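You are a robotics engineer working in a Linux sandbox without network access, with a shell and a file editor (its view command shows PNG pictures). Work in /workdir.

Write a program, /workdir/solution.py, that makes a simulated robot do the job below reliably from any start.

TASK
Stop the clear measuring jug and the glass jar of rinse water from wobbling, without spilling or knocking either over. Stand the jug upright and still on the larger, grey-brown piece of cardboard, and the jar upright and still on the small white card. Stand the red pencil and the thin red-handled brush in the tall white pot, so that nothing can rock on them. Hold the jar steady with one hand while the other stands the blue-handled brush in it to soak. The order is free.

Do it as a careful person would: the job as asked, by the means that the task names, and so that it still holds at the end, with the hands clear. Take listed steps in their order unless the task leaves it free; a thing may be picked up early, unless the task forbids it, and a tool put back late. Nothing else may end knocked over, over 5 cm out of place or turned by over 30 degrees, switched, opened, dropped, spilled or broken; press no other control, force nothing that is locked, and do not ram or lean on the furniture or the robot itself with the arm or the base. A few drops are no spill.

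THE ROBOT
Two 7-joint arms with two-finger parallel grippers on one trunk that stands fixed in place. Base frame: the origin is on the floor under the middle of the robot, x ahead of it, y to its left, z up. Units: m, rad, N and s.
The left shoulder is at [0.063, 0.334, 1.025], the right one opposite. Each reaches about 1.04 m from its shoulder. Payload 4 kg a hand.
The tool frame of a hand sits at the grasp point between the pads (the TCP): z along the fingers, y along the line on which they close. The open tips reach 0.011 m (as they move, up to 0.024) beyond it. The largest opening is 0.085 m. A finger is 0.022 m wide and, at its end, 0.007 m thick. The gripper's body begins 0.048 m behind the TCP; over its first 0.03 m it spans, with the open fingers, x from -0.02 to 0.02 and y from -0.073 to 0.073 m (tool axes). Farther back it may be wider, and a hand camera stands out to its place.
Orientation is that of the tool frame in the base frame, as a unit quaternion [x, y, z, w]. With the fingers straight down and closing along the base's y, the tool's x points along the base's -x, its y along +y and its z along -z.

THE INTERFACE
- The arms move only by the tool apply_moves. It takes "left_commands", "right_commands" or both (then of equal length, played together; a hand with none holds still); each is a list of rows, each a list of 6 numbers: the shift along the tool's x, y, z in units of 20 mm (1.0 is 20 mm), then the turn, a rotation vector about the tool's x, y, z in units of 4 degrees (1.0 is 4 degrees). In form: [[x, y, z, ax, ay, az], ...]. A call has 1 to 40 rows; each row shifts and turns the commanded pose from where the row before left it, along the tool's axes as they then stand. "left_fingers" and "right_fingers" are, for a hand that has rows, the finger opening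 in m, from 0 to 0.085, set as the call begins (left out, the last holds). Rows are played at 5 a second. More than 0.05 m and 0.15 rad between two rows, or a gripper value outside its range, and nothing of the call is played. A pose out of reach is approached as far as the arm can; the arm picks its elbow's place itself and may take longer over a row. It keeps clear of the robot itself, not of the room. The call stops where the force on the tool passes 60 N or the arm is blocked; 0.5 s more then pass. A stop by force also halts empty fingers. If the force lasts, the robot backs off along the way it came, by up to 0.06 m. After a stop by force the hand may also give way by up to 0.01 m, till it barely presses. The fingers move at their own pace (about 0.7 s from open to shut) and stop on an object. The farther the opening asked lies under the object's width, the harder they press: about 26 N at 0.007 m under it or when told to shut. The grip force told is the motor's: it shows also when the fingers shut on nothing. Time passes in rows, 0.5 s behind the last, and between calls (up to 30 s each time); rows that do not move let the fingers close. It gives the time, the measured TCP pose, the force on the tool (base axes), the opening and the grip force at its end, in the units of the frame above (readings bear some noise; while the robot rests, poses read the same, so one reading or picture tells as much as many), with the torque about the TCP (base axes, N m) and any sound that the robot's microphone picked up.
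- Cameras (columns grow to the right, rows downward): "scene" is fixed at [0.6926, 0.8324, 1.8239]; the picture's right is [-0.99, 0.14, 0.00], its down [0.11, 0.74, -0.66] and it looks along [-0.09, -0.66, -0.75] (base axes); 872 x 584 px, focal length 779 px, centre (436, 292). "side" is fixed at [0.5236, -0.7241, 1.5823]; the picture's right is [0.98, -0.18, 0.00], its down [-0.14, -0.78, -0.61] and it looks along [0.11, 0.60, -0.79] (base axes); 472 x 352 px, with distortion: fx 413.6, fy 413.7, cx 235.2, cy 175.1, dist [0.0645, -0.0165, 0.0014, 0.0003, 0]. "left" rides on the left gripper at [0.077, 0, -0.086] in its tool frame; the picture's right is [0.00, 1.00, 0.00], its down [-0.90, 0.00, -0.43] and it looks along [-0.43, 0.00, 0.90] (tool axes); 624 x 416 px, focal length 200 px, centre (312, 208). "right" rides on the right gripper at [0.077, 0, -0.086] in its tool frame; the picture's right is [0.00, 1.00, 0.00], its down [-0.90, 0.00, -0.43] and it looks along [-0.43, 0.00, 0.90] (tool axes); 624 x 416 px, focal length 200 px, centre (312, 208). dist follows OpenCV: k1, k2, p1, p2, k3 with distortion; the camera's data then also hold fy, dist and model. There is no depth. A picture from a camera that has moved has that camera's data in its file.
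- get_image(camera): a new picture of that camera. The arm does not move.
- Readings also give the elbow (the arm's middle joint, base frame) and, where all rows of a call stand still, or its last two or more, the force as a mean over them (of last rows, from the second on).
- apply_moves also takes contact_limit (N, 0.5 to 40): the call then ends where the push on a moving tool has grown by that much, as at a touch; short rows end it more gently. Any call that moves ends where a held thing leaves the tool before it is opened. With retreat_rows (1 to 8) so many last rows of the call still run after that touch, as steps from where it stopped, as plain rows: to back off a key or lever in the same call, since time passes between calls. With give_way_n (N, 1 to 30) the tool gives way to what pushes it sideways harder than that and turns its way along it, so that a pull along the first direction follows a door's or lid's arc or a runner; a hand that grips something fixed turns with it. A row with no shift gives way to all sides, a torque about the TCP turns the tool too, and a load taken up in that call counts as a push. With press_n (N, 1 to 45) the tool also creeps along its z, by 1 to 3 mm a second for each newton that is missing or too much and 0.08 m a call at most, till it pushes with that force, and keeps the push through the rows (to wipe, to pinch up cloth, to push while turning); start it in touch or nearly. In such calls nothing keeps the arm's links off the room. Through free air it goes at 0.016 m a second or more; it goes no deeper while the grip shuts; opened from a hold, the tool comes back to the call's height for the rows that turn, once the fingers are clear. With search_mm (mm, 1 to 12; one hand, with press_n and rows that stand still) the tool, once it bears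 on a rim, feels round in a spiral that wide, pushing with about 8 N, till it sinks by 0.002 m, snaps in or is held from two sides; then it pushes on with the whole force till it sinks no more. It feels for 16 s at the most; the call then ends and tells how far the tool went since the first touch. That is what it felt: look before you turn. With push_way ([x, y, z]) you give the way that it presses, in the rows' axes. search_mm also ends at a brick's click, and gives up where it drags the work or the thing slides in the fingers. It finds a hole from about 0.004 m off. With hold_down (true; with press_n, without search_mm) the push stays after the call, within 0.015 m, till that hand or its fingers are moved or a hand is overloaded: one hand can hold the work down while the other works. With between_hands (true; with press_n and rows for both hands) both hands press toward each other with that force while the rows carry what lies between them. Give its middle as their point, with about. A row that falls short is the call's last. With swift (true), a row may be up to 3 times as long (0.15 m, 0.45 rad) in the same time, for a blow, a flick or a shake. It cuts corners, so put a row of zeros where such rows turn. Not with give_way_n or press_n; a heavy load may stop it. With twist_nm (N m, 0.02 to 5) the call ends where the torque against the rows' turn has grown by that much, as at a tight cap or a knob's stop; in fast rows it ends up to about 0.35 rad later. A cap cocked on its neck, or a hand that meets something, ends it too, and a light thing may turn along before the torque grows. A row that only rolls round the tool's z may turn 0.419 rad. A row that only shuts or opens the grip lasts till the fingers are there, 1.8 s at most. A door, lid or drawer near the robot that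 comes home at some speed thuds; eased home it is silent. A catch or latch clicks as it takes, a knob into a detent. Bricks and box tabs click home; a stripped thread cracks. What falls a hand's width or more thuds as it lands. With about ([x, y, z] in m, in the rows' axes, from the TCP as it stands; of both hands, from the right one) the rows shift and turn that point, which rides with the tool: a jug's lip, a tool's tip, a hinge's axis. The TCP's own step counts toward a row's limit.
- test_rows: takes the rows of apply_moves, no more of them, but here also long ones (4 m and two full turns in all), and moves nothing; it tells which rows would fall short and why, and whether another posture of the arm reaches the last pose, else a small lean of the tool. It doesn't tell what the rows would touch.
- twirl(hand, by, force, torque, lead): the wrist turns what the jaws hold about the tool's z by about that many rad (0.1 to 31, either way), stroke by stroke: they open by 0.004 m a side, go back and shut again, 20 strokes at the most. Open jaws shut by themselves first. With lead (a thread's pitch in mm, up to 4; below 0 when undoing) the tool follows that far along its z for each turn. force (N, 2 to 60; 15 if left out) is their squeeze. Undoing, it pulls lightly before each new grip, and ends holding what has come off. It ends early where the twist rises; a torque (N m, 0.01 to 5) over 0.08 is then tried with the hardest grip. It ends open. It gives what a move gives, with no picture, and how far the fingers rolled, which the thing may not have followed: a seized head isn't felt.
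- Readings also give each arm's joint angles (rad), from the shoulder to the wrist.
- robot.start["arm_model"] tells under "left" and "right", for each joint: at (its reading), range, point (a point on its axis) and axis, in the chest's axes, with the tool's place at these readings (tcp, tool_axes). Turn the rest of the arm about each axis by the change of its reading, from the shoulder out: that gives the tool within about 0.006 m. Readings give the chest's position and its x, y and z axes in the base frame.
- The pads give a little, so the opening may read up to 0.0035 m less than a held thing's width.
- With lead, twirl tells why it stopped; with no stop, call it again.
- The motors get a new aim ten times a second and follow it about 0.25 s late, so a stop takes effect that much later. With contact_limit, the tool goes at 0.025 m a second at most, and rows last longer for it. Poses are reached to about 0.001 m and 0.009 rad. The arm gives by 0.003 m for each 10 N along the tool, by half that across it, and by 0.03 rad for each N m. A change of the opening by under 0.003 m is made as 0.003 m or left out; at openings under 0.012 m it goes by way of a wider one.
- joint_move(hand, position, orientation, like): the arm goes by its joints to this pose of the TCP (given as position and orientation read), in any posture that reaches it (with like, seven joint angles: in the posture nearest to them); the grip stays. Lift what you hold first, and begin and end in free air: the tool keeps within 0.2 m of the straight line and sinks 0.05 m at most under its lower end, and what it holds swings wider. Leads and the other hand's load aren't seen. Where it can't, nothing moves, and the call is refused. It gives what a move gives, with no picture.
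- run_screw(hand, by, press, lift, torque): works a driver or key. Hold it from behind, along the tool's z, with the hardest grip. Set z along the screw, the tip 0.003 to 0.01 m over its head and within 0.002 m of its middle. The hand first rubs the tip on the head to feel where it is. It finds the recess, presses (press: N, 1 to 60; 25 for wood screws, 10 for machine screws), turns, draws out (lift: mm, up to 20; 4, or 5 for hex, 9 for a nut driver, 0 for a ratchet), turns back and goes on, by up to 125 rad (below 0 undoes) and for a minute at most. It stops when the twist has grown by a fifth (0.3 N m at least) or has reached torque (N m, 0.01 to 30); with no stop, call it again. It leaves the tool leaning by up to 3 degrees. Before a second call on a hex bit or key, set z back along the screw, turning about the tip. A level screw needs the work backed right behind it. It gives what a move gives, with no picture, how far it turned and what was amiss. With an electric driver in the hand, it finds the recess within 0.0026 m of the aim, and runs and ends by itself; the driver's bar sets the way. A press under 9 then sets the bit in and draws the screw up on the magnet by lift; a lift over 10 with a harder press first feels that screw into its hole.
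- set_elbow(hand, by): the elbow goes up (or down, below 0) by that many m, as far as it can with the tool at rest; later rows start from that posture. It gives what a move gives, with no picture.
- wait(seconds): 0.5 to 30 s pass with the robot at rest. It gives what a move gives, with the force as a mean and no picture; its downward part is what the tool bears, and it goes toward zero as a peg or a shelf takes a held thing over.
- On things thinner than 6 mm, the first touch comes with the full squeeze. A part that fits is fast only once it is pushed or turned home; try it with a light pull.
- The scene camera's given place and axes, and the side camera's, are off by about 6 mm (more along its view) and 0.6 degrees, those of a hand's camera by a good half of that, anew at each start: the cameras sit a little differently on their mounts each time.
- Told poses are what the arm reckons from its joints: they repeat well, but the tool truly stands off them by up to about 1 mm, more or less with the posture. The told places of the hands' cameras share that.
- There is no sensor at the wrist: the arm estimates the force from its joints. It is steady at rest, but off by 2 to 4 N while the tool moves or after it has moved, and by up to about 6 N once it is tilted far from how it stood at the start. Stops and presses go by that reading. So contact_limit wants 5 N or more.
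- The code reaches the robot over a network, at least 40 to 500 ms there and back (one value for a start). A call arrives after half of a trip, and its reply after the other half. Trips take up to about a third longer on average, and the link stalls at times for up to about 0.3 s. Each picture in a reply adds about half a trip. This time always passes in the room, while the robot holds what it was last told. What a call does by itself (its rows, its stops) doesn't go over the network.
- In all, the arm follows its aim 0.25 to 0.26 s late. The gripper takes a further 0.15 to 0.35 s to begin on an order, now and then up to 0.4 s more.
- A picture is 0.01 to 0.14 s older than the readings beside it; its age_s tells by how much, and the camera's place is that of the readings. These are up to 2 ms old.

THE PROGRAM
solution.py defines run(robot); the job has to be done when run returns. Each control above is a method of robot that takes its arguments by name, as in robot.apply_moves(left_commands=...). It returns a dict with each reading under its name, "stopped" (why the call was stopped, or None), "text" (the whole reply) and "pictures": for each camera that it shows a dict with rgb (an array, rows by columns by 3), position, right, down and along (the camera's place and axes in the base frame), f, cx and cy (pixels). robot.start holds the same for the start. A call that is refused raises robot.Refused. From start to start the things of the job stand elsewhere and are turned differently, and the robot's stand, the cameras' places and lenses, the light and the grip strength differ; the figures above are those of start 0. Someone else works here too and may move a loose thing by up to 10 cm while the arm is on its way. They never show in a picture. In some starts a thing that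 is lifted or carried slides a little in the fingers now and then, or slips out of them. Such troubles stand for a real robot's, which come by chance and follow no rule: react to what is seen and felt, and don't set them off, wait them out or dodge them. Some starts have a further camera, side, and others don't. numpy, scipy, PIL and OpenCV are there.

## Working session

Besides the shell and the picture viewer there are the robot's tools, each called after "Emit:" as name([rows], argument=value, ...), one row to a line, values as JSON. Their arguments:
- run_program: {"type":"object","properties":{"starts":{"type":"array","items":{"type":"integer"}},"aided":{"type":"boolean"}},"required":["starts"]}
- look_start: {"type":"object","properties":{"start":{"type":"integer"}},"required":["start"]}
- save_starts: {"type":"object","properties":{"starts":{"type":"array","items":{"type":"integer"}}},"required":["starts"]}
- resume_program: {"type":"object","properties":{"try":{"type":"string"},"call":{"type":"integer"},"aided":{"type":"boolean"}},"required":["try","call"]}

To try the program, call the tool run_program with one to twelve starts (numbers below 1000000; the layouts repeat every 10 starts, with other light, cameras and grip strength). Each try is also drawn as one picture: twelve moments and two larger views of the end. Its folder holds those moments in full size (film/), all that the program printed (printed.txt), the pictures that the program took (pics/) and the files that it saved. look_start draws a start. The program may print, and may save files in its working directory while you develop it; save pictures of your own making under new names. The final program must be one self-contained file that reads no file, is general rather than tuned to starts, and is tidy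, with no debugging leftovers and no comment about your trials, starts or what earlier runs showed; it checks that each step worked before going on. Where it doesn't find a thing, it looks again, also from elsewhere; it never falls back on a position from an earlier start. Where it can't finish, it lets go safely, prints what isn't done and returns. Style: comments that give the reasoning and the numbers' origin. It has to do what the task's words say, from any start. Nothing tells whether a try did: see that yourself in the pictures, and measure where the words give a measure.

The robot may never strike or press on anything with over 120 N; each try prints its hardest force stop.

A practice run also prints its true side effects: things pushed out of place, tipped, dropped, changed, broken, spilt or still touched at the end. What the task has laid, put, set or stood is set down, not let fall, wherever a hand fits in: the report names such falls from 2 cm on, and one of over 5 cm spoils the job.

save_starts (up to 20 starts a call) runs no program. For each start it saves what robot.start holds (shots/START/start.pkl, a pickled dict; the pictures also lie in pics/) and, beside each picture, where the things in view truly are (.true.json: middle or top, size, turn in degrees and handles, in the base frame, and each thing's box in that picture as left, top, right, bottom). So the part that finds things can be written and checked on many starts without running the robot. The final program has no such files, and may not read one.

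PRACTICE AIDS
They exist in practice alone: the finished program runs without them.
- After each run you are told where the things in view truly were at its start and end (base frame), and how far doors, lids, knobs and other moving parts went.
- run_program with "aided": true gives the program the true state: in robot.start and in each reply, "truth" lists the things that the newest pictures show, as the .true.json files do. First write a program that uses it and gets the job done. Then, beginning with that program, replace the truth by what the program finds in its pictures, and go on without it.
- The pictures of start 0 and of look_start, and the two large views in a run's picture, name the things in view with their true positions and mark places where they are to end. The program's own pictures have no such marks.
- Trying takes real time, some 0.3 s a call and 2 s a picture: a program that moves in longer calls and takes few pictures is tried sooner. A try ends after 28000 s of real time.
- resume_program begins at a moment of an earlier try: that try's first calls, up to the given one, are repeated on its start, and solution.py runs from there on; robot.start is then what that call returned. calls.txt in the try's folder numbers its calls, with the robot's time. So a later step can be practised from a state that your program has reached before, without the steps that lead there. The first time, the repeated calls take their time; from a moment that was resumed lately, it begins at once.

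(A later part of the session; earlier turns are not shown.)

```bash
cd /workdir; cat src/a_head.py src/b_arm.py src/c_view.py
```

```text
"""Steady the jug and the jar, put the pencil and the thin brush away, soak the blue brush."""
import contextlib
import copy
import functools
import itertools
from collections import namedtuple

import cv2
import numpy as np
from scipy import ndimage
from scipy.optimize import least_squares
from scipy.sparse.csgraph import dijkstra
from scipy.spatial import Delaunay, cKDTree
from scipy.spatial.transform import Rotation

UP = np.array([0.0, 0.0, 1.0])


class Setback(Exception):
    """A step did not work out; the scene has to be looked at afresh."""


class NoWay(Setback):
    """An arm can't get to a posture. Nothing has been touched, so another may be tried."""


# ---------------------------------------------------------------- geometry
# A pose is a 4 x 4 matrix in the base frame. Lengths are in m, angles in degrees unless
# they are joint angles or rotation vectors.

def unit(v):
    return v / np.linalg.norm(v, axis=-1, keepdims=True)


def heading(degrees):
    """The level unit vector(s) at that angle from the base's x."""
    a = np.radians(degrees)
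    return np.stack([np.cos(a), np.sin(a), np.zeros_like(a)], axis=-1)


def bearing(v):
    return np.degrees(np.arctan2(v[1], v[0]))


def angle_between(a, b):
    return np.degrees(np.arccos(np.clip(unit(a) @ unit(b), -1, 1)))


def pose(position, rotation=np.eye(3)):
    T = np.eye(4)
    T[:3, :3], T[:3, 3] = rotation, position
    return T


def frame(position, x, z):
    """The pose with this z axis whose x axis is as near to x as can be."""
    z = unit(z)
    y = unit(np.cross(z, x))
    return pose(position, np.column_stack([np.cross(y, z), y, z]))


def aimed(position, azimuth, pitch):
    """A tool pose with the camera uppermost and the fingers pitched that far below level."""
    h, p = heading(azimuth), np.radians(pitch)
    return frame(position, h * np.sin(p) + UP * np.cos(p), h * np.cos(p) - UP * np.sin(p))


def shifted(T, by):
    return pose(T[:3, 3] + by, T[:3, :3])


def backed(T, distance):
    """The tool pose drawn back along its fingers."""
    return shifted(T, -distance * T[:3, 2])


def transform(T, points):
    """Points (n, 3) taken through one pose or through a stack of them."""
    return points @ np.swapaxes(T[..., :3, :3], -1, -2) + T[..., None, :3, 3]


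def blend(A, B, share):
    """The pose that share of the way from A to B; A and B may be stacks."""
    turn = Rotation.from_matrix(np.swapaxes(A[..., :3, :3], -1, -2) @ B[..., :3, :3]).as_rotvec()
    T = A + share * (B - A)
    T[..., :3, :3] = A[..., :3, :3] @ Rotation.from_rotvec(share * turn).as_matrix()
    return T


def gap(A, B):
    """Distance (m) and turn (rad) between two poses."""
    return (np.linalg.norm(A[:3, 3] - B[:3, 3]),
            Rotation.from_matrix(A[:3, :3].T @ B[:3, :3]).magnitude())


def ring(radius, height, count=36):
    return heading(np.arange(count) * 360 / count) * radius + UP * height


def tube(foot, rim, height):
    """Points about 12 mm apart on the wall and the floor of a round vessel."""
    wall = [ring(foot + share * (rim - foot), share * height, int(2 * np.pi * rim / 0.012))
            for share in np.linspace(0, 1, 2 + int(height / 0.012))]
    return np.vstack(wall + [ring(foot / 2, 0, 8), np.zeros((1, 3))])


# ---------------------------------------------------------------- the arms

OPEN = 0.085
LINK_RADIUS = 0.052
# Elbow up and the camera facing away from the shoulder: the middle of every joint's range.
REST = np.array([0.0, 0.6, 0.0, 1.5, 0.0, 0.8, 0.0])


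def finger_reach(opening):
    """How far the tips stand beyond the TCP. They swing on 57 mm links, from 11 mm when
    open to 24 mm when shut."""
    return 0.024 - 0.057 * (1 - np.sqrt(1 - (opening / 0.114 - 0.087) ** 2))


def hand_balls(opening):
    """Balls (x, y, z, radius in the tool frame) round the hand as one hand's camera shows
    the other. The first four are the finger pads."""
    y, z = opening / 2, finger_reach(opening)
    paired = [(0, y + 0.005, z - 0.011, 0.011), (0, y + 0.006, z - 0.028, 0.012),
              (0, y + 0.016, z - 0.052, 0.019), (0, 0.050 + y / 5, -0.078, 0.019),
              (0, 0.018, -0.074, 0.024), (0.058, 0.028, -0.158, 0.024)]
    balls = [(x, side * y, z, r) for x, y, z, r in paired for side in (1, -1)]
    balls += [(0.084, 0, -0.104, 0.022), (0.055, 0, -0.125, 0.02), (-0.036, 0, -0.106, 0.028)]
    balls += [(0, 0, z, 0.042) for z in np.arange(-0.12, -0.33, -0.04)]
    return np.array(balls)


class Arm:
    """One arm: its readings, its kinematic model and its moves."""

    def __init__(self, robot, name, readings):
        self.robot, self.name, self.readings = robot, name, readings
        self.side = 1 if name == "left" else -1
        model, chest = robot.start["arm_model"][name], np.array(robot.start["chest position"])
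        self.zero = np.array(model["at"])
        self.low, self.high = np.array(model["range"]).T
        self.points, self.axes = np.array(model["point"]) + chest, unit(np.array(model["axis"]))
        axes = np.array(model["tool_axes"])
        self.tool_at_zero = frame(np.array(model["tcp"]) + chest, axes[0], axes[2])
        self.held, self.hold = None, None   # the thing in the hand, and its pose in the tool frame

    @property
    def joints(self):
        return np.array(self.readings[self.name + "_joint angles"])

    @property
    def pose(self):
        turn = Rotation.from_quat(self.readings[self.name + "_orientation"])
        return pose(self.readings[self.name + "_position"], turn.as_matrix())

    @property
    def opening(self):
        return self.readings[self.name + "_width"]

    # -- model; q is a stack (n, 7) of postures

    def forward(self, q):
        """Tool poses, and the point and axis of every joint."""
        R, t = np.tile(np.eye(3), (len(q), 1, 1)), np.zeros((len(q), 3))
        points, axes = [], []
        for i in range(7):
            points.append(R @ self.points[i] + t)
            axes.append(R @ self.axes[i])
            R = R @ Rotation.from_rotvec((q[:, i, None] - self.zero[i]) * self.axes[i]).as_matrix()
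            t = points[-1] - R @ self.points[i]
        T = np.tile(np.eye(4), (len(q), 1, 1))
        T[:, :3, :3], T[:, :3, 3] = R, t
        return T @ self.tool_at_zero, np.stack(points, 1), np.stack(axes, 1)

    def solve(self, targets, q, steps, rest=None):
        """Damped least squares from q to the target poses, the spare joint drawn towards
        rest. Gives the postures and what they miss by (m; a turn counts on a 0.3 m lever)."""
        for step in range(steps):
            T, points, axes = self.forward(q)
            turn = Rotation.from_matrix(targets[:, :3, :3] @ np.swapaxes(T[:, :3, :3], 1, 2))
            error = np.hstack([targets[:, :3, 3] - T[:, :3, 3], 0.3 * turn.as_rotvec()])
            Jt = np.concatenate([np.cross(axes, T[:, None, :3, 3] - points), 0.3 * axes], axis=2)
            J = np.swapaxes(Jt, 1, 2)
            pull = 0.2 * (rest - q) if rest is not None and step < steps - 8 else np.zeros_like(q)
            wanted = error[..., None] - J @ pull[..., None]
            dq = pull + (Jt @ np.linalg.solve(J @ Jt + 1e-4 * np.eye(6), wanted))[..., 0]
            dq /= np.maximum(1, np.abs(dq).max(axis=1, keepdims=True) / 0.3)
            q = np.clip(q + dq, self.low, self.high)
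        return q, np.linalg.norm(error, axis=1)

    def links(self, q):
        """Centres (n, 14, 3) of balls along the forearm and the upper arm."""
        points, share = self.forward(q)[1], np.linspace(0, 1, 7)[:, None]
        return np.concatenate([points[:, None, a] * (1 - share) + points[:, None, b] * share
                               for a, b in ((5, 3), (3, 1))], axis=1)

    def balls(self, q):
        """Centres and radii of balls round the whole arm in one posture."""
        hand = hand_balls(self.opening)
        return (np.vstack([transform(self.forward(q[None])[0][0], hand[:, :3]), self.links(q[None])[0]]),
                np.r_[hand[:, 3], np.full(14, LINK_RADIUS)])

    # -- moves

    def note(self, reply):
        self.readings.update(reply)
        return reply["stopped"]

    def rows(self, target, shares):
        """Rows that pass these shares of the straight way to the target."""
        poses = [blend(self.pose, target, share) for share in shares]
        steps = [np.linalg.inv(a) @ b for a, b in zip(poses, poses[1:])]
        return [(s[:3, 3] / 0.02).tolist()
                + (Rotation.from_matrix(s[:3, :3]).as_rotvec(degrees=True) / 4).tolist() for s in steps]

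    def row_count(self, target, speed):
        distance, turn = gap(self.pose, target)
        return int(np.clip(np.ceil(5 * max(distance, 0.2 * turn) / speed), 2, 40))   # 5 rows a second

    def play(self, rows, **options):
        return self.note(self.robot.apply_moves(**{self.name + "_commands": rows}, **options))

    def move(self, target, speed=0.08):
        """A straight move through free air. It starts and ends softly, so that water stays calm.
        Rows count from the commanded pose, which an arm that was held back has not reached; a
        second move makes up for that."""
        for _ in range(2):
            shares = (1 - np.cos(np.linspace(0, np.pi, self.row_count(target, speed) + 1))) / 2
            if stopped := self.play(self.rows(target, shares)):
                raise Setback(f"the {self.name} hand has been stopped ({stopped})")
            distance, turn = gap(self.pose, target)
            if distance < 0.005 and turn < 0.05:
                return
        raise Setback(f"the {self.name} hand can't reach its aim")

    def feel(self, target, speed=0.025, force=7.0):
        """A slow straight move that ends at a touch; tells whether it did. The force reading
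        wanders by up to 6 N on the move, so a lower limit would stop it in free air."""
        shares = np.linspace(0, 1, self.row_count(target, speed) + 1)
        return bool(self.play(self.rows(target, shares), contact_limit=force))

    def fingers(self, opening):
        """Set the opening and wait the 1.5 s that the slowest gripper takes."""
        self.play([[0.0] * 6] * 6, **{self.name + "_fingers": float(opening)})
        return self.opening

    def swing(self, q, longest=1.2):
        """Go to a posture by the joints, in legs so short that each is a plain joint move."""
        legs = int(np.ceil(np.abs(q - self.joints).max() / longest))
        for via in np.linspace(self.joints, q, legs + 1)[1:]:
            T = self.forward(via[None])[0][0]
            try:
                stopped = self.note(self.robot.joint_move(
                    hand=self.name, position=T[:3, 3].tolist(), like=via.tolist(),
                    orientation=Rotation.from_matrix(T[:3, :3]).as_quat().tolist()))
            except self.robot.Refused as refusal:
                if longest < 0.5:
                    raise NoWay(f"the {self.name} arm refuses its way: {refusal}") from None
                return self.swing(q, longest / 3)
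            if stopped:
                raise Setback(f"the {self.name} arm has been stopped ({stopped})")

# ---------------------------------------------------------------- pictures

# Channels of a View. Logarithms of colour ratios stay the same in light and in shade.
PALE, RED, DARK, SEEN = range(4)
# The part of the table that the arms can reach, in x and y.
AREA = np.array([[0.28, 1.10], [-0.64, 0.64]])


def sample(image, pixels):
    """The image read between its pixels, at positions (..., 2)."""
    flat = np.clip(pixels.reshape(-1, 2), -1, 4000).astype(np.float32)
    padded = np.pad(flat, ((0, -len(flat) % 1024), (0, 0))).reshape(-1, 1024, 2)   # remap wants 2-D
    values = cv2.remap(image, padded, None, cv2.INTER_LINEAR, borderMode=cv2.BORDER_REPLICATE)
    return values.reshape(-1, *image.shape[2:])[:len(flat)].reshape(pixels.shape[:-1] + image.shape[2:])


def project(camera, points):
    """The pixel positions of points (..., 3)."""
    axes = np.float32([camera["right"], camera["down"], camera["along"]])
    local = (points.reshape(-1, 3).astype(np.float32) - np.float32(camera["position"])) @ axes.T
    scale = np.float32(camera["f"]) / np.maximum(local[:, 2:], np.float32(1e-3))
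    centre = np.float32([camera["cx"] - 0.5, camera["cy"] - 0.5])   # counted from pixel middles
    return (local[:, :2] * scale + centre).reshape(points.shape[:-1] + (2,))


def blur(image, sigma):
    return cv2.GaussianBlur(image, (0, 0), sigma)


def grid(*axes):
    return np.stack(np.meshgrid(*axes, indexing="ij"), axis=-1)


def plane(height, pitch):
    """Points (rows, columns, 3) of a level plane over the AREA."""
    return grid(np.arange(*AREA[0], pitch), np.arange(*AREA[1], pitch), [height])[:, :, 0]


def climb(score, start, steps, rounds=4):
    """The best of score (rows of parameters -> values) near start, by a pattern search whose
    steps halve. A parameter with no step stays as it is."""
    best, steps = np.array(start, float), np.array(steps, float)
    moves = np.array(list(itertools.product(*[(0, -1, 1) if s else (0,) for s in steps])))
    moves = moves[np.abs(moves).sum(axis=1) <= 2]
    for _ in range(rounds):
        for _ in range(12):
            values = score(best + moves * steps)
            if values.argmax() == 0:
                break
            best = best + moves[values.argmax()] * steps
        steps /= 2
    return best, float(values.max())


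class View:
    """A hand camera's picture, as channels that tell the things from the yellow wood."""

    def __init__(self, picture, hand, tool, balls):
        """balls: centres and radii round the camera's own hand, and round the other arm."""
        self.picture, self.hand, self.tool, self.balls = picture, hand, tool, balls
        r, g, b = np.moveaxis(np.log(blur(picture["rgb"].astype(np.float32), 0.7) + 8), 2, 0)
        self.image = np.dstack([b - (r + g) / 2, r - g, -(r + g + b) / 3, np.ones_like(r)])

    def mounted(self, error):
        """Correct the camera for how it sits on its mount (shift and turn in the tool frame),
        and mark what the robot hides."""
        told, R = self.picture, self.tool[:3, :3]
        turn = Rotation.from_rotvec(R @ error[3:])
        self.position = told["position"] + R @ error[:3]
        self.camera = c = dict(told, position=self.position,
                               **{k: turn.apply(told[k]) for k in ("right", "down", "along")})
        down, right = np.indices(self.image.shape[:2], np.float32)[..., None] + 0.5
        rays = unit(c["f"] * c["along"] + (right - c["cx"]) * c["right"] + (down - c["cy"]) * c["down"])
        own, other = (self.covered(rays.astype(np.float32), *balls) for balls in self.balls)
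        palm = down[..., 0] - c["cy"] > 0.58 * c["f"]   # begins 30 degrees below the camera's axis
        hidden = np.maximum.accumulate(own, axis=0) | palm | other   # the hand fills all below its outline
        self.image[..., SEEN] = ndimage.binary_erosion(~hidden, iterations=3)
        return self

    def covered(self, rays, centres, radii):
        to = centres - self.position
        distance = np.linalg.norm(to, axis=1)
        apart = distance > radii + 0.02   # leaves out the camera's own housing
        return (rays @ np.float32(to[apart].T) > np.sqrt(distance[apart] ** 2 - radii[apart] ** 2)).any(axis=2)

    def unmasked(self):
        """For a vessel in the camera's own hand, which stands in front of the fingers."""
        view = copy.copy(self)
        view.image = np.dstack([self.image[..., :SEEN], np.ones_like(self.image[..., SEEN])])
        return view

    def at(self, points):
        """The channels (..., 4) where the points show."""
        return sample(self.image, project(self.camera, points))


def shift_from_fingers(views):
    """How far a hand's camera sits from its told place. The open pads (as pictured: 19 mm
    wide, 8 mm thick) are colourless against the wood in the mean of its pictures, and their
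    outline stands where the camera's true place puts it."""
    rgb = np.mean([view.picture["rgb"] for view in views], axis=0).astype(np.float32)
    yellow = blur(rgb[..., :2].mean(axis=2) - rgb[..., 2], 0.7)
    x, y, z = 0.0095, OPEN / 2, finger_reach(OPEN)
    corners = np.array([(x, y + 0.008, z - 0.005), (x, y + 0.008, z), (x, y, z), (-x, y, z), (-x, y, z - 0.033)])
    share = np.linspace(0.15, 0.85, 8)[:, None]
    edge = np.vstack([a + share * (b - a) for a, b in zip(corners, corners[1:])])
    outward = np.repeat([(0, 1, 0), (0, 0, 1), (0, -1, 0), (0, -1, 0)], len(share), axis=0) * 0.0007
    edge, outward = (np.vstack([v, v * (1, -1, 1)]) for v in (edge, outward))

    def contrast(shifts):
        outer, inner = (sample(yellow, project(views[0].picture, transform(views[0].tool, side - shifts[:, None])))
                        for side in (edge + outward, edge - outward))
        return np.tanh((outer - inner) / 40).mean(axis=1)

    shifts = grid(*[np.arange(-0.012, 0.0121, 0.0008)] * 3).reshape(-1, 3)   # over three times the told error
    return climb(contrast, shifts[contrast(shifts).argmax()], [0.0004] * 3)[0]


def grain_matches(views, table):
    """Rows (view, view, point, point): where two views put the same scratch or spot of the
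    table top, found by tracking between their maps of that plane."""
    pitch, window = 0.0015, (25, 25)
    points, maps, matches = plane(table, pitch), [], []
    for view in views:
        channels = view.at(points)
        detail = channels[..., DARK] - blur(channels[..., DARK], 4)
        detail /= np.sqrt(blur(detail ** 2, 6) + 1e-4)
        maps.append((np.uint8(np.clip(128 + 40 * detail, 0, 255)),
                     cv2.erode(np.uint8(channels[..., SEEN] > 0.99), np.ones(window))))
    for (i, (first, seen_first)), (j, (second, seen_second)) in itertools.combinations(enumerate(maps), 2):
        spots = cv2.goodFeaturesToTrack(first, 150, 0.05, 15, mask=seen_first & seen_second, blockSize=11)
        if spots is None:
            continue
        tracked = cv2.calcOpticalFlowPyrLK(first, second, spots, None, winSize=window, maxLevel=1)[0]
        for a, b in zip(spots[:, 0], tracked[:, 0]):
            if np.abs(a - b).max() < 10 and cv2.matchTemplate(
                    cv2.getRectSubPix(first, window, a), cv2.getRectSubPix(second, window, b),
                    cv2.TM_CCOEFF_NORMED)[0, 0] > 0.7:
                matches.append([i, j] + [c for p in (a, b) for c in (*(AREA[:, 0] + p[::-1] * pitch), table)])
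    return np.array(matches)


def calibrate(views):
    """The mounting error of each hand's camera and the height of the table, such that all
    views agree on the table top and the fingers stay where they are seen."""
    hands = ("left", "right")
    shifts = np.array([shift_from_fingers([v for v in views if v.hand == hand]) for hand in hands])
    hand = np.array([hands.index(view.hand) for view in views])
    tools = np.array([view.tool[:3, :3] for view in views])
    for view, h in zip(views, hand):
        view.mounted(np.r_[shifts[h], 0, 0, 0])
    places = np.array([view.position for view in views])
    desk = 0.75   # the usual height of a desk; only where the search begins
    matches = grain_matches(views, desk)
    to_fingertips = np.array([-0.068, 0, 0.097])   # from the camera, in the tool frame

    def residuals(mm):
        change, table = mm[:12].reshape(2, 6) / 1000, desk + mm[12] / 1000
        hits = []
        for k, point in ((matches[:, 0].astype(int), matches[:, 2:5]), (matches[:, 1].astype(int), matches[:, 5:])):
            shift, turn = (np.einsum("nij,nj->ni", tools[k], c[hand[k]]) for c in (change[:, :3], change[:, 3:]))
            origin, ray = places[k] + shift, point - places[k]
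            ray = ray + np.cross(turn, ray)
            hits.append(origin[:, :2] + ray[:, :2] * (table - origin[:, 2:]) / ray[:, 2:])
        fingers = change[:, :3] + np.cross(change[:, 3:], to_fingertips)
        # The fingers' outline is as sure as some thirty matches.
        return 1000 * np.r_[(hits[0] - hits[1]).ravel(), np.tile(fingers.ravel(), 30)]

    mm = least_squares(residuals, np.zeros(13), loss="cauchy", f_scale=0.5).x
    errors = mm[:12].reshape(2, 6) / 1000 + np.pad(shifts, ((0, 0), (0, 3)))
    return dict(zip(hands, errors)), desk + mm[12] / 1000


class Template:
    """A thing's outline in its own frame, as parts (points, normals, channel, contrast, width).
    Without a width a part is an edge, and the channel is higher by about the contrast behind
    it than before it. With one it is a line that stands out so against both sides. The absent
    parts count against the thing where they show."""

    def __init__(self, *parts, absent=()):
        rows = np.float32([(*point, *(side * normal), channel, sign * contrast, width, sign)
                           for sign, group in ((1, parts), (-1, absent))
                           for points, normals, channel, contrast, width in group
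                           for side in ((1, -1) if width else (1,))
                           for point, normal in zip(points, np.broadcast_to(normals, np.shape(points)))])
        self.points, self.normals, self.channel = rows[:, :3], rows[:, 3:6], rows[:, 6].astype(int)
        self.contrast, self.width, self.due = rows[:, 7], rows[:, 8:9], rows[:, 9] > 0

    def beyond(self, x):
        """The part of the outline that lies beyond this x."""
        part = Template.__new__(Template)
        part.__dict__ = {name: value[self.points[:, 0] > x] for name, value in vars(self).items()}
        return part

    def fit(self, views, poses, spread=0.0):
        """For a stack of poses, how well the views bear the outline out: about 0.75 if all of
        it shows as due, 0 by chance. The channels are read spread away from each edge, which
        is the misplacement that is put up with, and never less than 1.2 mm or 1.5 pixels."""
        poses, index = np.float32(poses), np.arange(len(self.points))
        marks = transform(poses, self.points[::len(index) // 4])
        total, weight = np.zeros((2, len(poses), len(index)), np.float32)
        for view in views:
            shown = view.at(marks)[..., SEEN].any(axis=1)
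            if not shown.any():
                continue
            pixel = np.linalg.norm(marks[shown].mean(axis=1) - view.position, axis=1) / view.camera["f"]
            step = np.float32(max(spread, 0.0012, 1.5 * np.median(pixel)))
            inner = view.at(transform(poses[shown], self.points - self.normals * step * (self.width == 0)))
            outer = view.at(transform(poses[shown], self.points + self.normals * (step + self.width / 2)))
            rise = (inner[:, index, self.channel] - outer[:, index, self.channel]) / self.contrast
            # Near views count for more; a strong edge counts little more than a due one.
            seen = inner[..., SEEN] * outer[..., SEEN] / pixel[:, None] ** 2
            total[shown] += seen * rise / (0.3 + np.abs(rise))
            weight[shown] += seen
        evidence = np.minimum(total / (weight + 1), self.due)   # an absent part can only count against
        # What no view shows is given part of the benefit of the doubt.
        return evidence.sum(axis=1) / np.where(weight > 0, 1, 0.35)[:, self.due].sum(axis=1)
```

```bash
cd /workdir; cat src/d_things.py src/e_clutter.py src/f_space.py
```

```text
# ---------------------------------------------------------------- the things
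# Sizes and contrasts are as measured in calibrated close pictures of each thing.
# A thing's place is a row: x, y, height of its lowest point, yaw, lean to x, lean to y.

def circle(radius, height, channel, contrast, width=0.0, count=36):
    return ring(radius, height, count), ring(1, 0, count), channel, contrast, width


def segment(start, end, count, normal, channel, contrast, width=0.0):
    return np.linspace(start, end, count), np.array(normal, float), channel, contrast, width


def offsets(x=(0,), y=(0,), height=(0,), yaw=(0,), lean_x=(0,), lean_y=(0,)):
    return grid(x, y, height, yaw, lean_x, lean_y).reshape(-1, 6).astype(float)


def nudges(shifts, shift, leans=0, lean=0):
    """That many steps of shift and of lean to every side."""
    shifts, leans = np.arange(-shifts, shifts + 1) * shift, np.arange(-leans, leans + 1) * lean
    return offsets(shifts, shifts, lean_x=leans, lean_y=leans)


class Kind:
    """How one thing looks and how it is searched for. The search begins on a grid of that
    pitch; each stage (template, spread, offsets, keep) tries the offsets on the places that
    the stage before has kept, and the best are then refined with those steps. The body is
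    points on the thing; sure is the score above which it counts as found."""

    def __init__(self, name, body, outline, sure, pitch, stages, steps, foot=0.0):
        self.name, self.body, self.outline, self.sure, self.foot = name, body, outline, sure, foot
        self.pitch, self.stages, self.steps = pitch, stages, steps
        self.lifted = outline   # what it is known by when it is off the table

    def poses(self, places):
        lean = np.radians(np.column_stack([-places[:, 5], places[:, 4], np.zeros(len(places))]))
        T = np.tile(np.eye(4), (len(places), 1, 1))
        T[:, :3, :3] = (Rotation.from_rotvec(lean) * Rotation.from_rotvec(np.radians(places[:, 3:4]) * UP)).as_matrix()
        T[:, :3, 3] = places[:, :3] + self.foot * np.sin(np.linalg.norm(lean, axis=1))[:, None] * UP
        return T

    def pose(self, place):
        return self.poses(place[None])[0]

    def fit(self, template, views, places, spread=0.0):
        return np.concatenate([template.fit(views, self.poses(part), spread)
                               for part in np.array_split(places, 1 + len(places) // 5000)])

    def refine(self, views, place):
        for spread in (0.003, 0.0):
            place, score = climb(lambda p: self.fit(self.outline, views, p, spread), place, self.steps)
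        return place, score

    def settle(self, views, place):
        """The last step of the search."""
        return self.refine(views, place)

    def search(self, views, table, area=AREA):
        """Likely places in the area with their scores, the best first."""
        places = offsets(np.arange(*area[0], self.pitch), np.arange(*area[1], self.pitch), [table])
        for template, spread, tries, keep in self.stages:
            places = (places[:, None] + tries).reshape(-1, 6)
            scores = self.fit(template, views, places, spread)
            order = np.argsort(-scores)
            # Only the best of each small cell is kept, so that one false blob can't fill the list.
            cells = np.round(places[order, :2] / (4 * self.pitch))
            places = places[order[np.sort(np.unique(cells, axis=0, return_index=True)[1])[:keep]]]
        return sorted((self.settle(views, place) for place in places), key=lambda found: -found[1])

    def match(self, template, view, poses, spread):
        return template.fit([view], poses, spread)

    def best_pose(self, template, views, poses, tries, steps, doubt=0.0):
        """The best pose of a family, and its score. poses turns rows of parameters into poses,
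        the best of the tries are refined, and doubt is taken off for each unit of a parameter.
        Of several views, two have to bear the pose out."""
        def score(rows, spread=0.0):
            fits = np.sort([self.match(template, view, poses(rows), spread) for view in views], axis=0)
            return fits[-2:].min(axis=0) - (np.abs(rows) * doubt).sum(axis=1)

        best, value = max((climb(score, row, steps) for row in tries[np.argsort(-score(tries, 0.002))[:5]]),
                          key=lambda found: found[1])
        return poses(best[None])[0], value

    def in_hand(self, view, tool, hold):
        """The thing's pose in the tool frame, and its score. Between flat pads it can only
        slide and swivel in their plane; a little shift across allows for the camera's error."""
        def poses(rows):
            T = np.tile(np.eye(4), (len(rows), 1, 1))
            T[:, :3, :3] = Rotation.from_rotvec(np.radians(rows[:, 3:]) * (0, 1, 0)).as_matrix()
            T[:, :3, 3] = rows[:, :3]
            return tool @ T @ hold

        slides = np.arange(-0.028, 0.029, 0.004)
        tries = grid(slides, (-0.002, 0, 0.002), slides, np.arange(-30, 30.1, 1.5)).reshape(-1, 4)
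        T, score = self.best_pose(self.lifted, [view], poses, tries, [0.002, 0.001, 0.002, 0.7], (5, 10, 1.5, 0.008))
        return np.linalg.inv(tool) @ T, score


def sheet(name, length, width, contrast):
    """A flat card: paler than the wood along all four sides."""
    def sides(count):
        x, y, z = length / 2, width / 2, 0.001
        return Template(*[part for s in (1, -1) for part in (
            segment((-0.9 * x, s * y, z), (0.9 * x, s * y, z), count, (0, s, 0), PALE, contrast),
            segment((s * x, -0.85 * y, z), (s * x, 0.85 * y, z), count, (s, 0, 0), PALE, contrast))])

    blob = Template(circle(0.55 * length, 0, PALE, contrast, count=12))
    body = grid(np.linspace(-length, length, 9) / 2, np.linspace(-width, width, 6) / 2, [0.0]).reshape(-1, 3)
    return Kind(name, body, sides(10), 0.52, 0.006,
                [(blob, 0.3 * length, offsets(), 80),
                 (sides(4), 0.007, offsets(*[np.arange(-2, 3) * 0.007] * 2, yaw=np.arange(0, 180, 10)), 3)],
                [0.003, 0.003, 0, 3, 0, 0])


class Stick(Kind):
    """A pencil or brush. Its x runs from the end that goes down into the pot or jar, at 0, to
    its length. Bands are (from, to, width, channel, contrast); the longest is the handle."""

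    def __init__(self, name, length, thickness, bands):
        self.length, self.thickness = length, thickness
        parts = []
        for start, end, width, channel, contrast in bands:
            count = max(3, int((end - start) / 0.007))
            parts.append(segment((start + 0.003, 0, 0), (end - 0.003, 0, 0), count, (0, 1, 0), channel, contrast, width))
            parts += [segment((x, -0.001, 0), (x, 0.001, 0), 3, (s, 0, 0), channel, contrast)
                      for x, s in ((start, -1), (end, 1))]
        start, end, width, channel, contrast = max(bands, key=lambda band: band[1] - band[0])

        def line(first, last, count):
            return segment((first, 0, 0), (last, 0, 0), count, (0, 1, 0), channel, contrast, width)

        spot = Template((np.zeros((4, 3)), heading(np.arange(0, 180, 45)), channel, contrast, width))
        # The handle's colour must not run on beyond the ends.
        outline = Template(*parts, absent=[line(-0.03, -0.004, 5), line(length + 0.004, length + 0.03, 5)])
        super().__init__(name, np.linspace((0, 0, 0), (length, 0, 0), 24), outline, 0.52, 0.0025,
                         [(spot, 0.003, offsets(), 150),
                          (Template(line(-0.04, 0.04, 8)), 0.003, offsets(yaw=np.arange(0, 180, 3)), 12)],
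                         [0.0015, 0.0015, 0, 1, 0, 0])
        self.lifted = Template(line(start, end, 24))   # only the handle stands out against anything

    def search(self, views, table, area=AREA):
        return super().search(views, table + self.thickness / 2, area)

    def settle(self, views, place):
        """The place is somewhere along the stick, either way round: slide to where the bands fit."""
        tries = np.array([place + np.r_[-slide * heading(place[3] + turn), turn, 0, 0]
                          for turn in (-2, 0, 2, 178, 180, 182) for slide in np.arange(-0.01, self.length, 0.003)])
        return self.refine(views, tries[self.fit(self.outline, views, tries, 0.003).argmax()])

    def match(self, template, view, poses, spread):
        """A stick that is off the table shows its sides square to the line of sight."""
        facing = poses.copy()
        facing[:, :3, 1] = unit(np.cross(view.position - poses[:, :3, 3], poses[:, :3, 0]))
        return template.fit([view], facing, spread)

    def in_hand(self, view, tool, hold):
        """A slide along the handle hardly shows; it is left to the touch at the vessel's floor."""
        seen, score = super().in_hand(view, tool, hold)
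        return seen @ pose([np.linalg.inv(seen)[0, 3] - np.linalg.inv(hold)[0, 3], 0, 0]), score

    def standing(self, views, centre, mouth):
        """Pose and score of the stick in a vessel: it rests on the rim at some bearing, with
        its foot anywhere on the floor."""
        def poses(rows):
            T = np.tile(np.eye(4), (len(rows), 1, 1))
            T[:, :3, 3] = centre + np.column_stack([rows[:, 1:], np.full(len(rows), mouth.floor)])
            rim = centre + UP * mouth.height + heading(rows[:, 0]) * (mouth.radius - self.thickness / 2)
            T[:, :3, 0] = unit(rim - T[:, :3, 3])
            return T

        across = np.linspace(-mouth.radius, mouth.radius, 9)
        tries = grid(np.arange(0, 360, 6.0), across, across).reshape(-1, 3)
        tries = tries[np.hypot(tries[:, 1], tries[:, 2]) <= mouth.radius]
        return self.best_pose(self.outline.beyond(mouth.height - mouth.floor), views, poses, tries, [3, 0.003, 0.003])


CARDBOARD = sheet("cardboard", 0.150, 0.090, 0.15)
CARD = sheet("white card", 0.110, 0.070, 0.35)

# The pencil goes in eraser first and the thin brush handle first, which spares point and hairs.
PENCIL = Stick("pencil", 0.172, 0.0075, [(0.0, 0.022, 0.007, PALE, 0.2), (0.022, 0.156, 0.007, RED, 0.25)])
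THIN_BRUSH = Stick("thin brush", 0.189, 0.006, [(0.0, 0.137, 0.005, RED, 0.3), (0.137, 0.169, 0.005, PALE, 0.2),
                                                (0.169, 0.187, 0.003, DARK, 0.3)])
BLUE_BRUSH = Stick("blue brush", 0.253, 0.008, [(0.0, 0.033, 0.010, RED, -0.3), (0.033, 0.05, 0.008, PALE, 0.2),
                                                (0.05, 0.253, 0.007, PALE, 0.5)])

POT_RADIUS, POT_HEIGHT = 0.030, 0.125
POT_OUTLINE = Template(circle(POT_RADIUS + 0.001, POT_HEIGHT, PALE, 0.3), circle(0.0255, POT_HEIGHT, DARK, 0.4),
                       circle(0.029, POT_HEIGHT, DARK, -0.3, 0.003, count=18))
POT = Kind("pot", tube(POT_RADIUS, POT_RADIUS, POT_HEIGHT), POT_OUTLINE, 0.42, 0.004,
           [(POT_OUTLINE, 0.004, offsets(), 4)], [0.002, 0.002, 0, 0, 0, 0])

# The jar shows by the dark ring of its lip and by its dark green water, 45 mm deep.
JAR_RADIUS, JAR_HEIGHT = 0.032, 0.085
JAR_WATER = circle(0.0305, 0.038, RED, -0.15, count=18)
JAR_OUTLINE = Template(circle(0.028, JAR_HEIGHT - 0.001, DARK, 0.3, 0.002), JAR_WATER,
                       circle(0.0295, 0.045, DARK, 0.3, count=18))
JAR = Kind("jar", tube(JAR_RADIUS, JAR_RADIUS, JAR_HEIGHT), JAR_OUTLINE, 0.42, 0.004,
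           [(Template(JAR_WATER), 0.005, offsets(), 12), (JAR_OUTLINE, 0.0, nudges(4, 0.002), 4)],
           [0.002, 0.002, 0, 0, 0, 0], foot=JAR_RADIUS)

# The jug is nearly invisible, but its bottom, rim and handle are a little less yellow than
# the wood behind them, and on the cardboard its bottom is brighter. Its x points to the spout.
JUG_FOOT, JUG_RIM, JUG_HEIGHT = 0.049, 0.059, 0.145
JUG_BOTTOM = circle(JUG_FOOT, 0.004, PALE, 0.1), circle(JUG_FOOT - 0.001, 0.004, DARK, -0.1, count=12)
OUTWARD = ring(1, 0, 48)
SPOUT = 0.012 * np.clip(1 - np.abs((np.arange(48) * 7.5 + 180) % 360 - 180) / 40, 0, 1)[:, None] ** 1.5
JUG_LIP = (JUG_RIM + SPOUT) * OUTWARD + UP * JUG_HEIGHT
JUG_OUTLINE = Template(
    *JUG_BOTTOM, (JUG_LIP[::2], OUTWARD[::2], PALE, 0.05, 0.002), (JUG_LIP + 0.0015 * OUTWARD, OUTWARD, PALE, 0.05, 0.0),
    *[segment((-0.066, s * 0.0105, 0.14), (-0.088, s * 0.0105, 0.14), 8, (0, s, 0), PALE, 0.08) for s in (1, -1)])
JUG_ROUND = Template(*JUG_BOTTOM, circle(JUG_RIM + 0.0015, JUG_HEIGHT, PALE, 0.05),
                     circle(JUG_RIM, JUG_HEIGHT, PALE, 0.05, 0.002, count=18))
JUG_HANDLE = grid([-0.08, -0.1], [-0.01, 0.01], np.linspace(0.03, JUG_HEIGHT, 9)).reshape(-1, 3)
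JUG = Kind("jug", np.vstack([tube(JUG_FOOT, JUG_RIM, JUG_HEIGHT), JUG_HANDLE]), JUG_OUTLINE, 0.36, 0.005,
           [(Template(JUG_BOTTOM[0]), 0.005, offsets(), 150), (JUG_ROUND, 0.004, nudges(0, 0, 3, 3), 20),
            (JUG_ROUND, 0.0, nudges(2, 0.002, 1, 1.5), 8), (JUG_OUTLINE, 0.0, offsets(yaw=np.arange(0, 360, 4)), 3)],
           [0.002, 0.002, 0, 4, 1, 1], foot=JUG_FOOT)

# Small glasses are no part of the job, but stand in the way and show no silhouette.
GLASS_OUTLINE = Template(circle(0.020, 0.050, DARK, 0.25, 0.002, count=24), circle(0.017, 0.004, PALE, 0.1, count=12))
GLASS = Kind("glass", tube(0.022, 0.022, 0.05), GLASS_OUTLINE, 0.36, 0.003,
             [(GLASS_OUTLINE, 0.0, offsets(), 10)], [0.0015, 0.0015, 0, 0, 0, 0])

THINGS = (JUG, JAR, POT, CARDBOARD, CARD, BLUE_BRUSH, THIN_BRUSH, PENCIL)
Mouth = namedtuple("Mouth", "radius height floor")
MOUTHS = {POT: Mouth(0.026, POT_HEIGHT, 0.006), JAR: Mouth(0.026, JAR_HEIGHT, 0.005)}
BASES = {JUG: CARDBOARD, JAR: CARD}
HOMES = {THIN_BRUSH: POT, PENCIL: POT, BLUE_BRUSH: JAR}   # the long brush last: it stands out far
GOALS = {**BASES, **HOMES}


def silhouettes(view, points):
    """For a map of the table's plane: where the view shows it, and where it shows something
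    other than wood. The wood's own paleness, which sheen and shade change slowly, is what is
    left when all that is narrower than 0.24 m has been wiped out."""
    channels = view.at(points)
    seen = channels[..., SEEN] > 0.99
    pale, red = (np.where(seen, channels[..., c] - np.median(channels[seen, c]), 0) for c in (PALE, RED))
    odd = (pale - ndimage.grey_opening(blur(pale, 1), size=61) > 0.13) | (np.abs(red) > 0.12)
    return np.dstack([seen, ndimage.binary_dilation(ndimage.binary_closing(odd, iterations=2)) & seen])


def find_clutter(views, table, known):
    """Points in whatever stands on the table besides the known points. Space is free where
    the views look through it onto wood."""
    pitch = 0.004
    points = plane(table, pitch)
    feet = points[::2, ::2].reshape(-1, 3)
    footprints = cKDTree(known[:, :2])
    feet = feet[footprints.query(feet[:, :2])[0] > 0.02]
    voxels = feet[:, None] + np.arange(0.004, 0.25, 0.008)[:, None] * UP
    votes = 0
    for view in views:
        eye = view.position
        behind = eye[:2] + (voxels[..., :2] - eye[:2]) * (eye[2] - table) / (eye[2] - voxels[..., 2:])
        maps = np.pad(np.float32(silhouettes(view, points)), ((1, 1), (1, 1), (0, 0)))
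        votes = votes + (sample(maps, ((behind - AREA[:, 0]) / pitch + 1)[..., ::-1]) > 0.5)
    looks, hits = np.moveaxis(votes, 2, 0)
    # One view in five may be wrong, and nothing floats.
    solid = np.logical_and.accumulate((hits >= 2) & (hits >= 0.8 * looks), axis=1)
    glasses = [GLASS.body + place[:3] for place, score in GLASS.search(views, table)
               if score > GLASS.sure and footprints.query(place[:2])[0] > 0.015]
    return np.vstack([voxels[solid]] + glasses)


# ---------------------------------------------------------------- planning

WRIST = 0.31    # from the TCP back to the wrist joint, by the arm model
ROOMY = 0.03    # a gap that is wide enough for all errors of sight and of the arm together
NO_LOAD = np.zeros((0, 3))

# A way to do something: its cost, the tool poses that straight moves pass, and points on
# what the hand carries (in the tool frame). A cost of 1 is as bad as brushing past a thing.
Option = namedtuple("Option", "cost path load", defaults=[NO_LOAD])
Plan = namedtuple("Plan", "cost arm path posture")


def load_points(kind, hold):
    return transform(hold, kind.body[::1 + len(kind.body) // 40])


class Space:
    """The free space round one arm."""

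    def __init__(self, arm, obstacles, table):
        self.arm, self.tree, self.table = arm, cKDTree(obstacles), table

    def gaps(self, centres, radii):
        return np.minimum(self.tree.query(centres, distance_upper_bound=0.1)[0], 0.1) - radii

    def hand_gaps(self, tools, opening, load, working):
        """The least gap round hand and load at each tool pose. At work, the pads and the load
        are meant to come down to the table. The trunk and the arms' bases stand at x < 0.12."""
        balls = hand_balls(opening)
        hand, load = transform(tools, balls[:, :3]), transform(tools, load)
        over_table = hand[..., 2] - balls[:, 3] - self.table + working * 0.04 * (np.arange(len(balls)) < 4)
        return np.concatenate([self.gaps(hand, balls[:, 3]), over_table, hand[..., 0] - balls[:, 3] - 0.12,
                               self.gaps(load, 0.0), load[..., 2] - self.table + working * 0.04], axis=-1).min(axis=-1)

    def link_gaps(self, q):
        """The least gap round the arm in each posture. A mast stands between the shoulders."""
        centres = self.arm.links(q)
        to_mast = np.hypot(centres[..., 0] - 0.03, centres[..., 1]) - 0.06
        return np.min([self.gaps(centres, 0.0), centres[..., 2] - self.table, to_mast], axis=(0, 2)) - LINK_RADIUS

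    def choose(self, options, opening, stay=False):
        """The Plan for the best option that the arm can follow without touching anything, or
        None. With stay, the arm begins from the posture that it has."""
        arm = self.arm
        costs, paths, loads = (np.array(column) for column in zip(*options))
        spans = np.linalg.norm(paths[..., :3, 3] - WRIST * paths[..., :3, 2] - arm.points[1], axis=2)
        # Beyond 0.73 m the arm is straight; under 0.28 m it folds onto itself.
        index = np.flatnonzero((spans.max(axis=1) < 0.728) & (spans.min(axis=1) > 0.28))
        if not len(index):
            return None
        poses = [paths[index, 0]]
        for a, b in zip(paths[index].swapaxes(0, 1), paths[index].swapaxes(0, 1)[1:]):
            count = int(np.ceil(np.linalg.norm(a[:, :3, 3] - b[:, :3, 3], axis=1).max() / 0.025 + 0.5))
            poses += [blend(a, b, step / count) for step in range(1, count + 1)]
        poses = np.array(poses)
        gaps = self.hand_gaps(poses, opening, loads[index], True)
        gaps[0] = np.minimum(gaps[0], self.hand_gaps(poses[0], arm.opening, NO_LOAD, True))   # as it arrives
        costs = costs[index] + tightness(gaps) + 10 * np.maximum(spans[index].max(axis=1) - 0.69, 0)

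        # The best are tried from postures with the wrist bent either way and rolled three ways.
        seeds = [arm.joints] if stay else [REST + (0, 0, 0, 0, 0, bend, roll) for bend in (0, -1.6) for roll in (-2, 0, 2)]
        tried = np.repeat(np.argsort(costs)[:60], len(seeds))
        seeds = np.tile(seeds, (len(tried) // len(seeds), 1))
        first, miss = arm.solve(poses[0, tried], seeds, 40, None if stay else seeds)
        track = [first]
        for targets in poses[1:, tried]:
            q, error = arm.solve(targets, track[-1], 5)
            track, miss = track + [q], np.maximum(miss, error)
        track = np.array(track)
        to_limit = np.minimum(track - arm.low, arm.high - track).min(axis=(0, 2))
        link_gaps = self.link_gaps(track.reshape(-1, 7)).reshape(track.shape[:2])
        costs = (costs[tried] + tightness(link_gaps) + 2 * np.maximum(0.3 - to_limit, 0)
                 + 0.1 * np.ptp(track, axis=0).max(axis=1) + 0.05 * np.abs(first - REST).max(axis=1)
                 + 0.01 * np.abs(first - arm.joints).sum(axis=1))
        costs[(miss > 0.002) | (to_limit < 0.05)] = np.inf
        best = costs.argmin()
        if np.isfinite(costs[best]):
            return Plan(costs[best], arm, list(paths[index[tried[best]]]), first[best])

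    def route(self, goal):
        """Postures that lead to the goal by straight joint moves: the shortest free way through
        postures with the hand lifted over the direct way, and others scattered round them."""
        arm = self.arm
        load = load_points(arm.held, arm.hold) if arm.held else NO_LOAD

        def gaps(q):
            return np.minimum(self.hand_gaps(arm.forward(q)[0], arm.opening, load, False), self.link_gaps(q))

        @functools.cache
        def is_free(i, j):
            q = np.linspace(nodes[i], nodes[j], 3 + int(np.abs(nodes[i] - nodes[j]).max() / 0.05))
            # Near an end it may be as tight as that end is.
            away = np.abs(q[:, None] - ends).max(axis=2)
            return (gaps(q) >= np.minimum(ROOMY, (end_gaps - 0.003 + 0.05 * away).min(axis=1))).all()

        ends = np.array([arm.joints, goal])
        end_gaps, direct = gaps(ends), np.linspace(*ends, 5)
        lifts = [(0, 0, 0.06), (0, 0, 0.14), (0, 0, 0.25), (0, 0.15 * arm.side, 0.15), (0.15, 0, 0.15), (-0.1, 0, 0.15)]
        targets = np.array([shifted(T, lift) for T in arm.forward(direct)[0] for lift in lifts])
        nodes = arm.solve(targets, np.repeat(direct, len(lifts), axis=0), 25)[0]
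        scattered = nodes + np.random.default_rng(0).normal(0, 0.25, (2, *nodes.shape))
        nodes = np.vstack([nodes, *np.clip(scattered, arm.low + 0.1, arm.high - 0.1)])
        nodes = np.vstack([ends, nodes[gaps(nodes) > ROOMY]])
        lengths = 0.5 + np.linalg.norm(nodes[:, None] - nodes, axis=2)
        while True:   # legs are only checked once they lie on the shortest way that is left
            total, before = dijkstra(lengths, directed=False, indices=1, return_predecessors=True)
            if not np.isfinite(total[0]):
                raise NoWay(f"the {arm.name} arm has no free way")
            way = [0]
            while way[-1] != 1:
                way.append(before[way[-1]])
            barred = [leg for leg in zip(way, way[1:]) if not is_free(*sorted(leg))]
            if not barred:
                return nodes[way[1:]]
            for i, j in barred:
                lengths[i, j] = lengths[j, i] = 0


def tightness(gaps):
    """The cost of the gaps (steps, n) along each of n ways."""
    short = np.clip(1 - gaps / ROOMY, 0, None) ** 2
    return np.where(gaps.min(axis=0) > 0, short.max(axis=0) + short.mean(axis=0), np.inf)
```

```bash
cd /workdir; cat src/g_room.py
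```

```text
# ---------------------------------------------------------------- the room

BALL = unit(np.array([p for p in itertools.product((-1.0, 0.0, 1.0), repeat=3) if any(p)]))
# Where a hand looks from to see its half of the table: x, y to its own side, z and pitch.
# The hands stay above 1.03 m, well over anything that stands on a desk.
LOOKOUTS = np.array([(0.42, 0.40, 1.12, 75), (0.50, 0.13, 1.06, 80), (0.76, 0.13, 1.06, 65), (0.68, 0.38, 1.06, 75)])
PARKED = (0.36, 0.56, 1.14, 75)   # out of the other arm's way
WATCH = 0.14   # how far round its last place a thing is searched for; it is moved by up to 0.1


def station_pose(arm, station):
    x, y, z, pitch = station
    return aimed([x, y * arm.side, z], 0, pitch)


def looks_at(point, pitches, cost):
    """Options for a hand to see the point from 0.3 m or a little more; cost rates the level
    direction of the look. The point lies 10 degrees off the fingers' direction, clear of the
    fingers and of the picture's border."""
    options = []
    for azimuth, pitch, distance in itertools.product(range(0, 360, 15), pitches, (0.3, 0.4)):
        T = aimed(point, azimuth, pitch)
        to_point = np.array([0.077, 0, -0.086]) + distance * np.array([-0.17, 0, 0.98])   # by way of the camera
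        options.append(Option(cost(heading(azimuth)) + 5 * (distance - 0.3), [shifted(T, -T[:3, :3] @ to_point)]))
    return options


class Room:
    """What the robot knows of its surroundings, and how it finds out more."""

    def __init__(self, robot):
        self.robot, self.readings = robot, dict(robot.start)
        self.arms = [Arm(robot, name, self.readings) for name in ("left", "right")]
        self.mounts, self.table = None, 0.75   # until calibrate has measured both
        self.poses = {}     # of the things that have been found and are not in a hand
        self.places = {}    # of those among them that rest on the table
        self.clutter = NO_LOAD
        self.surveys = 0

    def other(self, arm):
        return self.arms[arm is self.arms[0]]

    def is_home(self, stick):
        return stick in self.poses and stick not in self.places

    def points(self, kind):
        return transform(self.poses[kind], kind.body)

    def middle(self, kind):
        return self.points(kind).mean(axis=0)

    def put(self, kind, place):
        self.places[kind], self.poses[kind] = place, kind.pose(place)

    def forget(self, kind):
        self.poses.pop(kind, None)
        self.places.pop(kind, None)

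    # -- moving about

    def space(self, arm, ignore=None, postures=None):
        """The space left by all but the ignored thing, and by the other arm in those postures or
        else as it stands. Flat things and lying sticks, all under 12 mm, count as table."""
        other, clutter = self.other(arm), self.clutter
        if ignore in self.poses and len(clutter):   # what seems to touch a thing is blur of the outline
            clutter = clutter[cKDTree(self.points(ignore)).query(clutter)[0] > 0.012]
        points = [clutter] + [self.points(kind) for kind in self.poses if kind is not ignore]
        for q in [other.joints] if postures is None else postures:
            centres, radii = other.balls(q)
            points.append((centres[:, None] + radii[:, None, None] * BALL).reshape(-1, 3))
            if other.held:
                points.append(transform(other.forward(q[None])[0][0] @ other.hold, other.held.body))
        points = np.vstack(points)
        return Space(arm, points[points[:, 2] > self.table + 0.012], self.table)

    def plan(self, what, options, opening, arms, ignore=None, stay=False):
        """The best Plan. arms gives for each arm that may be used what it costs to use it."""
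        plans = [self.space(arm, ignore).choose(options, opening, stay) for arm in arms if options]
        if not any(plans):
            raise Setback(f"there is no room to {what}")
        return min(filter(None, plans), key=lambda plan: plan.cost + arms[plan.arm])

    def travel(self, arm, posture):
        for via in self.space(arm).route(posture):
            arm.swing(via)

    def reach(self, what, options, opening, arms, ignore=None):
        """Bring an arm to the start of the best option that it has a way to. Gives the Plan."""
        for _ in range(4):
            plan = self.plan(what, options, opening, arms, ignore)
            try:
                self.travel(plan.arm, plan.posture)
                return plan
            except NoWay:
                options = [o for o in options if np.dot(gap(o.path[0], plan.path[0]), (10, 1)) > 0.4]
        raise Setback(f"there is no way to {what}")

    def go(self, arm, station):
        T = station_pose(arm, station)
        if gap(arm.pose, T)[0] > 0.01:
            self.travel(arm, arm.solve(T[None], REST[None], 50, REST)[0][0])

    def park(self):
        """Both arms to their sides. The higher hand goes first, unless the other bars its way."""
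        first, second = sorted(self.arms, key=lambda arm: -arm.pose[2, 3])
        with contextlib.suppress(NoWay):
            self.go(first, PARKED)
        self.go(second, PARKED)
        self.go(first, PARKED)

    # -- looking

    def view(self, arm, picture):
        hand, other = hand_balls(arm.opening), self.other(arm)
        balls = (transform(arm.pose, hand[:, :3]), hand[:, 3]), other.balls(other.joints)
        view = View(picture, arm.name, arm.pose, balls)
        return view.mounted(self.mounts[arm.name]) if self.mounts else view

    def look(self, arm):
        reply = self.robot.get_image(camera=arm.name)
        self.readings.update(reply)
        return self.view(arm, reply["pictures"][arm.name])

    def look_from(self, arm, options):
        self.reach("look", options, OPEN, {arm: 0})
        return self.look(arm)

    def spot(self, kind, views, reach=WATCH):
        """Search the views for a thing on the table, within reach of where it was last or, with
        no reach, all over. Tells whether it was found."""
        area = self.middle(kind)[:2, None] + (-reach, reach) if reach else AREA
        found = [(score, place) for place, score in kind.search(views, self.table, area)
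                 if not self.mistaken(kind, views, place)]
        if kind in self.places:
            place, score = kind.refine(views, self.places[kind])
            found.append((score + 0.08, place))   # most things stay where they are
        score, place = max(found, key=lambda pair: pair[0], default=(0, None))
        if score > kind.sure:
            self.put(kind, place)
        return score > kind.sure

    def mistaken(self, kind, views, place):
        """The pencil and the thin brush look alike, but for the brush's long head."""
        if kind not in (PENCIL, THIN_BRUSH):
            return False
        brush = THIN_BRUSH.settle(views, place)[0]
        has_head = THIN_BRUSH.fit(THIN_BRUSH.outline.beyond(0.163), views, brush[None])[0] > 0.45
        middle = transform(kind.pose(place), kind.body).mean(axis=0)
        on_brush = THIN_BRUSH in self.places and np.linalg.norm(self.middle(THIN_BRUSH) - middle) < 0.02
        return not has_head if kind is THIN_BRUSH else has_head or on_brush

    def spot_at_home(self, stick, views):
        """Search the views for a stick that stands in its vessel. Tells whether it was found."""
        vessel = HOMES[stick]
        T, score = stick.standing(views, self.poses[vessel][:3, 3], MOUTHS[vessel])
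        if score > 0.4:
            self.forget(stick)
            self.poses[stick] = T
        return score > 0.4

    def inspect(self, kind, test, arm=None):
        """Look closely at where a thing is thought to be, from two or three sides, until the
        views pass the test. Tells whether they did. The pot is looked at from lower down, or
        the sticks in it would be seen end on."""
        point, views = self.middle(kind) + 0.04 * UP, []
        if arm is None:
            self.park()
            arm = self.arms[int(point[1] < 0)]
        ahead, pitches = bearing(point - arm.points[1]), (35, 45) if kind is POT else (70, 55)
        for side in (0, 60, -60):
            views.append(self.look_from(arm, looks_at(point, pitches, lambda way: 1 - way @ heading(ahead + side))))
            if len(views) > 1 and test(views):
                return True
        return False

    def find(self, kind):
        """Look closely for a thing that the survey has not shown on the table: round where it
        was last, and in its vessel."""
        if kind in self.places and self.inspect(kind, lambda views: self.spot(kind, views)):
            return
        self.forget(kind)
        if self.surveys > 1 and HOMES.get(kind) in self.poses:
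            self.inspect(HOMES[kind], lambda views: self.spot_at_home(kind, views))

    def survey(self):
        """Look over the whole table with both hands, each time from other places, and find
        everything afresh."""
        views = [] if self.mounts else [self.view(arm, self.robot.start["pictures"][arm.name]) for arm in self.arms]
        aside = np.r_[0.05 * heading(140.0 * self.surveys), 0] * (self.surveys > 0)
        self.surveys += 1
        self.park()
        for arm in self.arms:
            for lookout in LOOKOUTS + aside:
                self.go(arm, lookout)
                views.append(self.look(arm))
            self.go(arm, PARKED)
        if not self.mounts:
            self.mounts, self.table = calibrate(views)
            for view in views:
                view.mounted(self.mounts[view.hand])
        missing = [kind for kind in THINGS if not self.spot(kind, views, None)]
        known = [self.points(kind) for kind in self.poses if kind not in missing or self.is_home(kind)]
        self.clutter = find_clutter(views, self.table, np.vstack(known + [np.zeros((1, 3))]))
        for kind in missing:
            self.find(kind)
        self.park()
```

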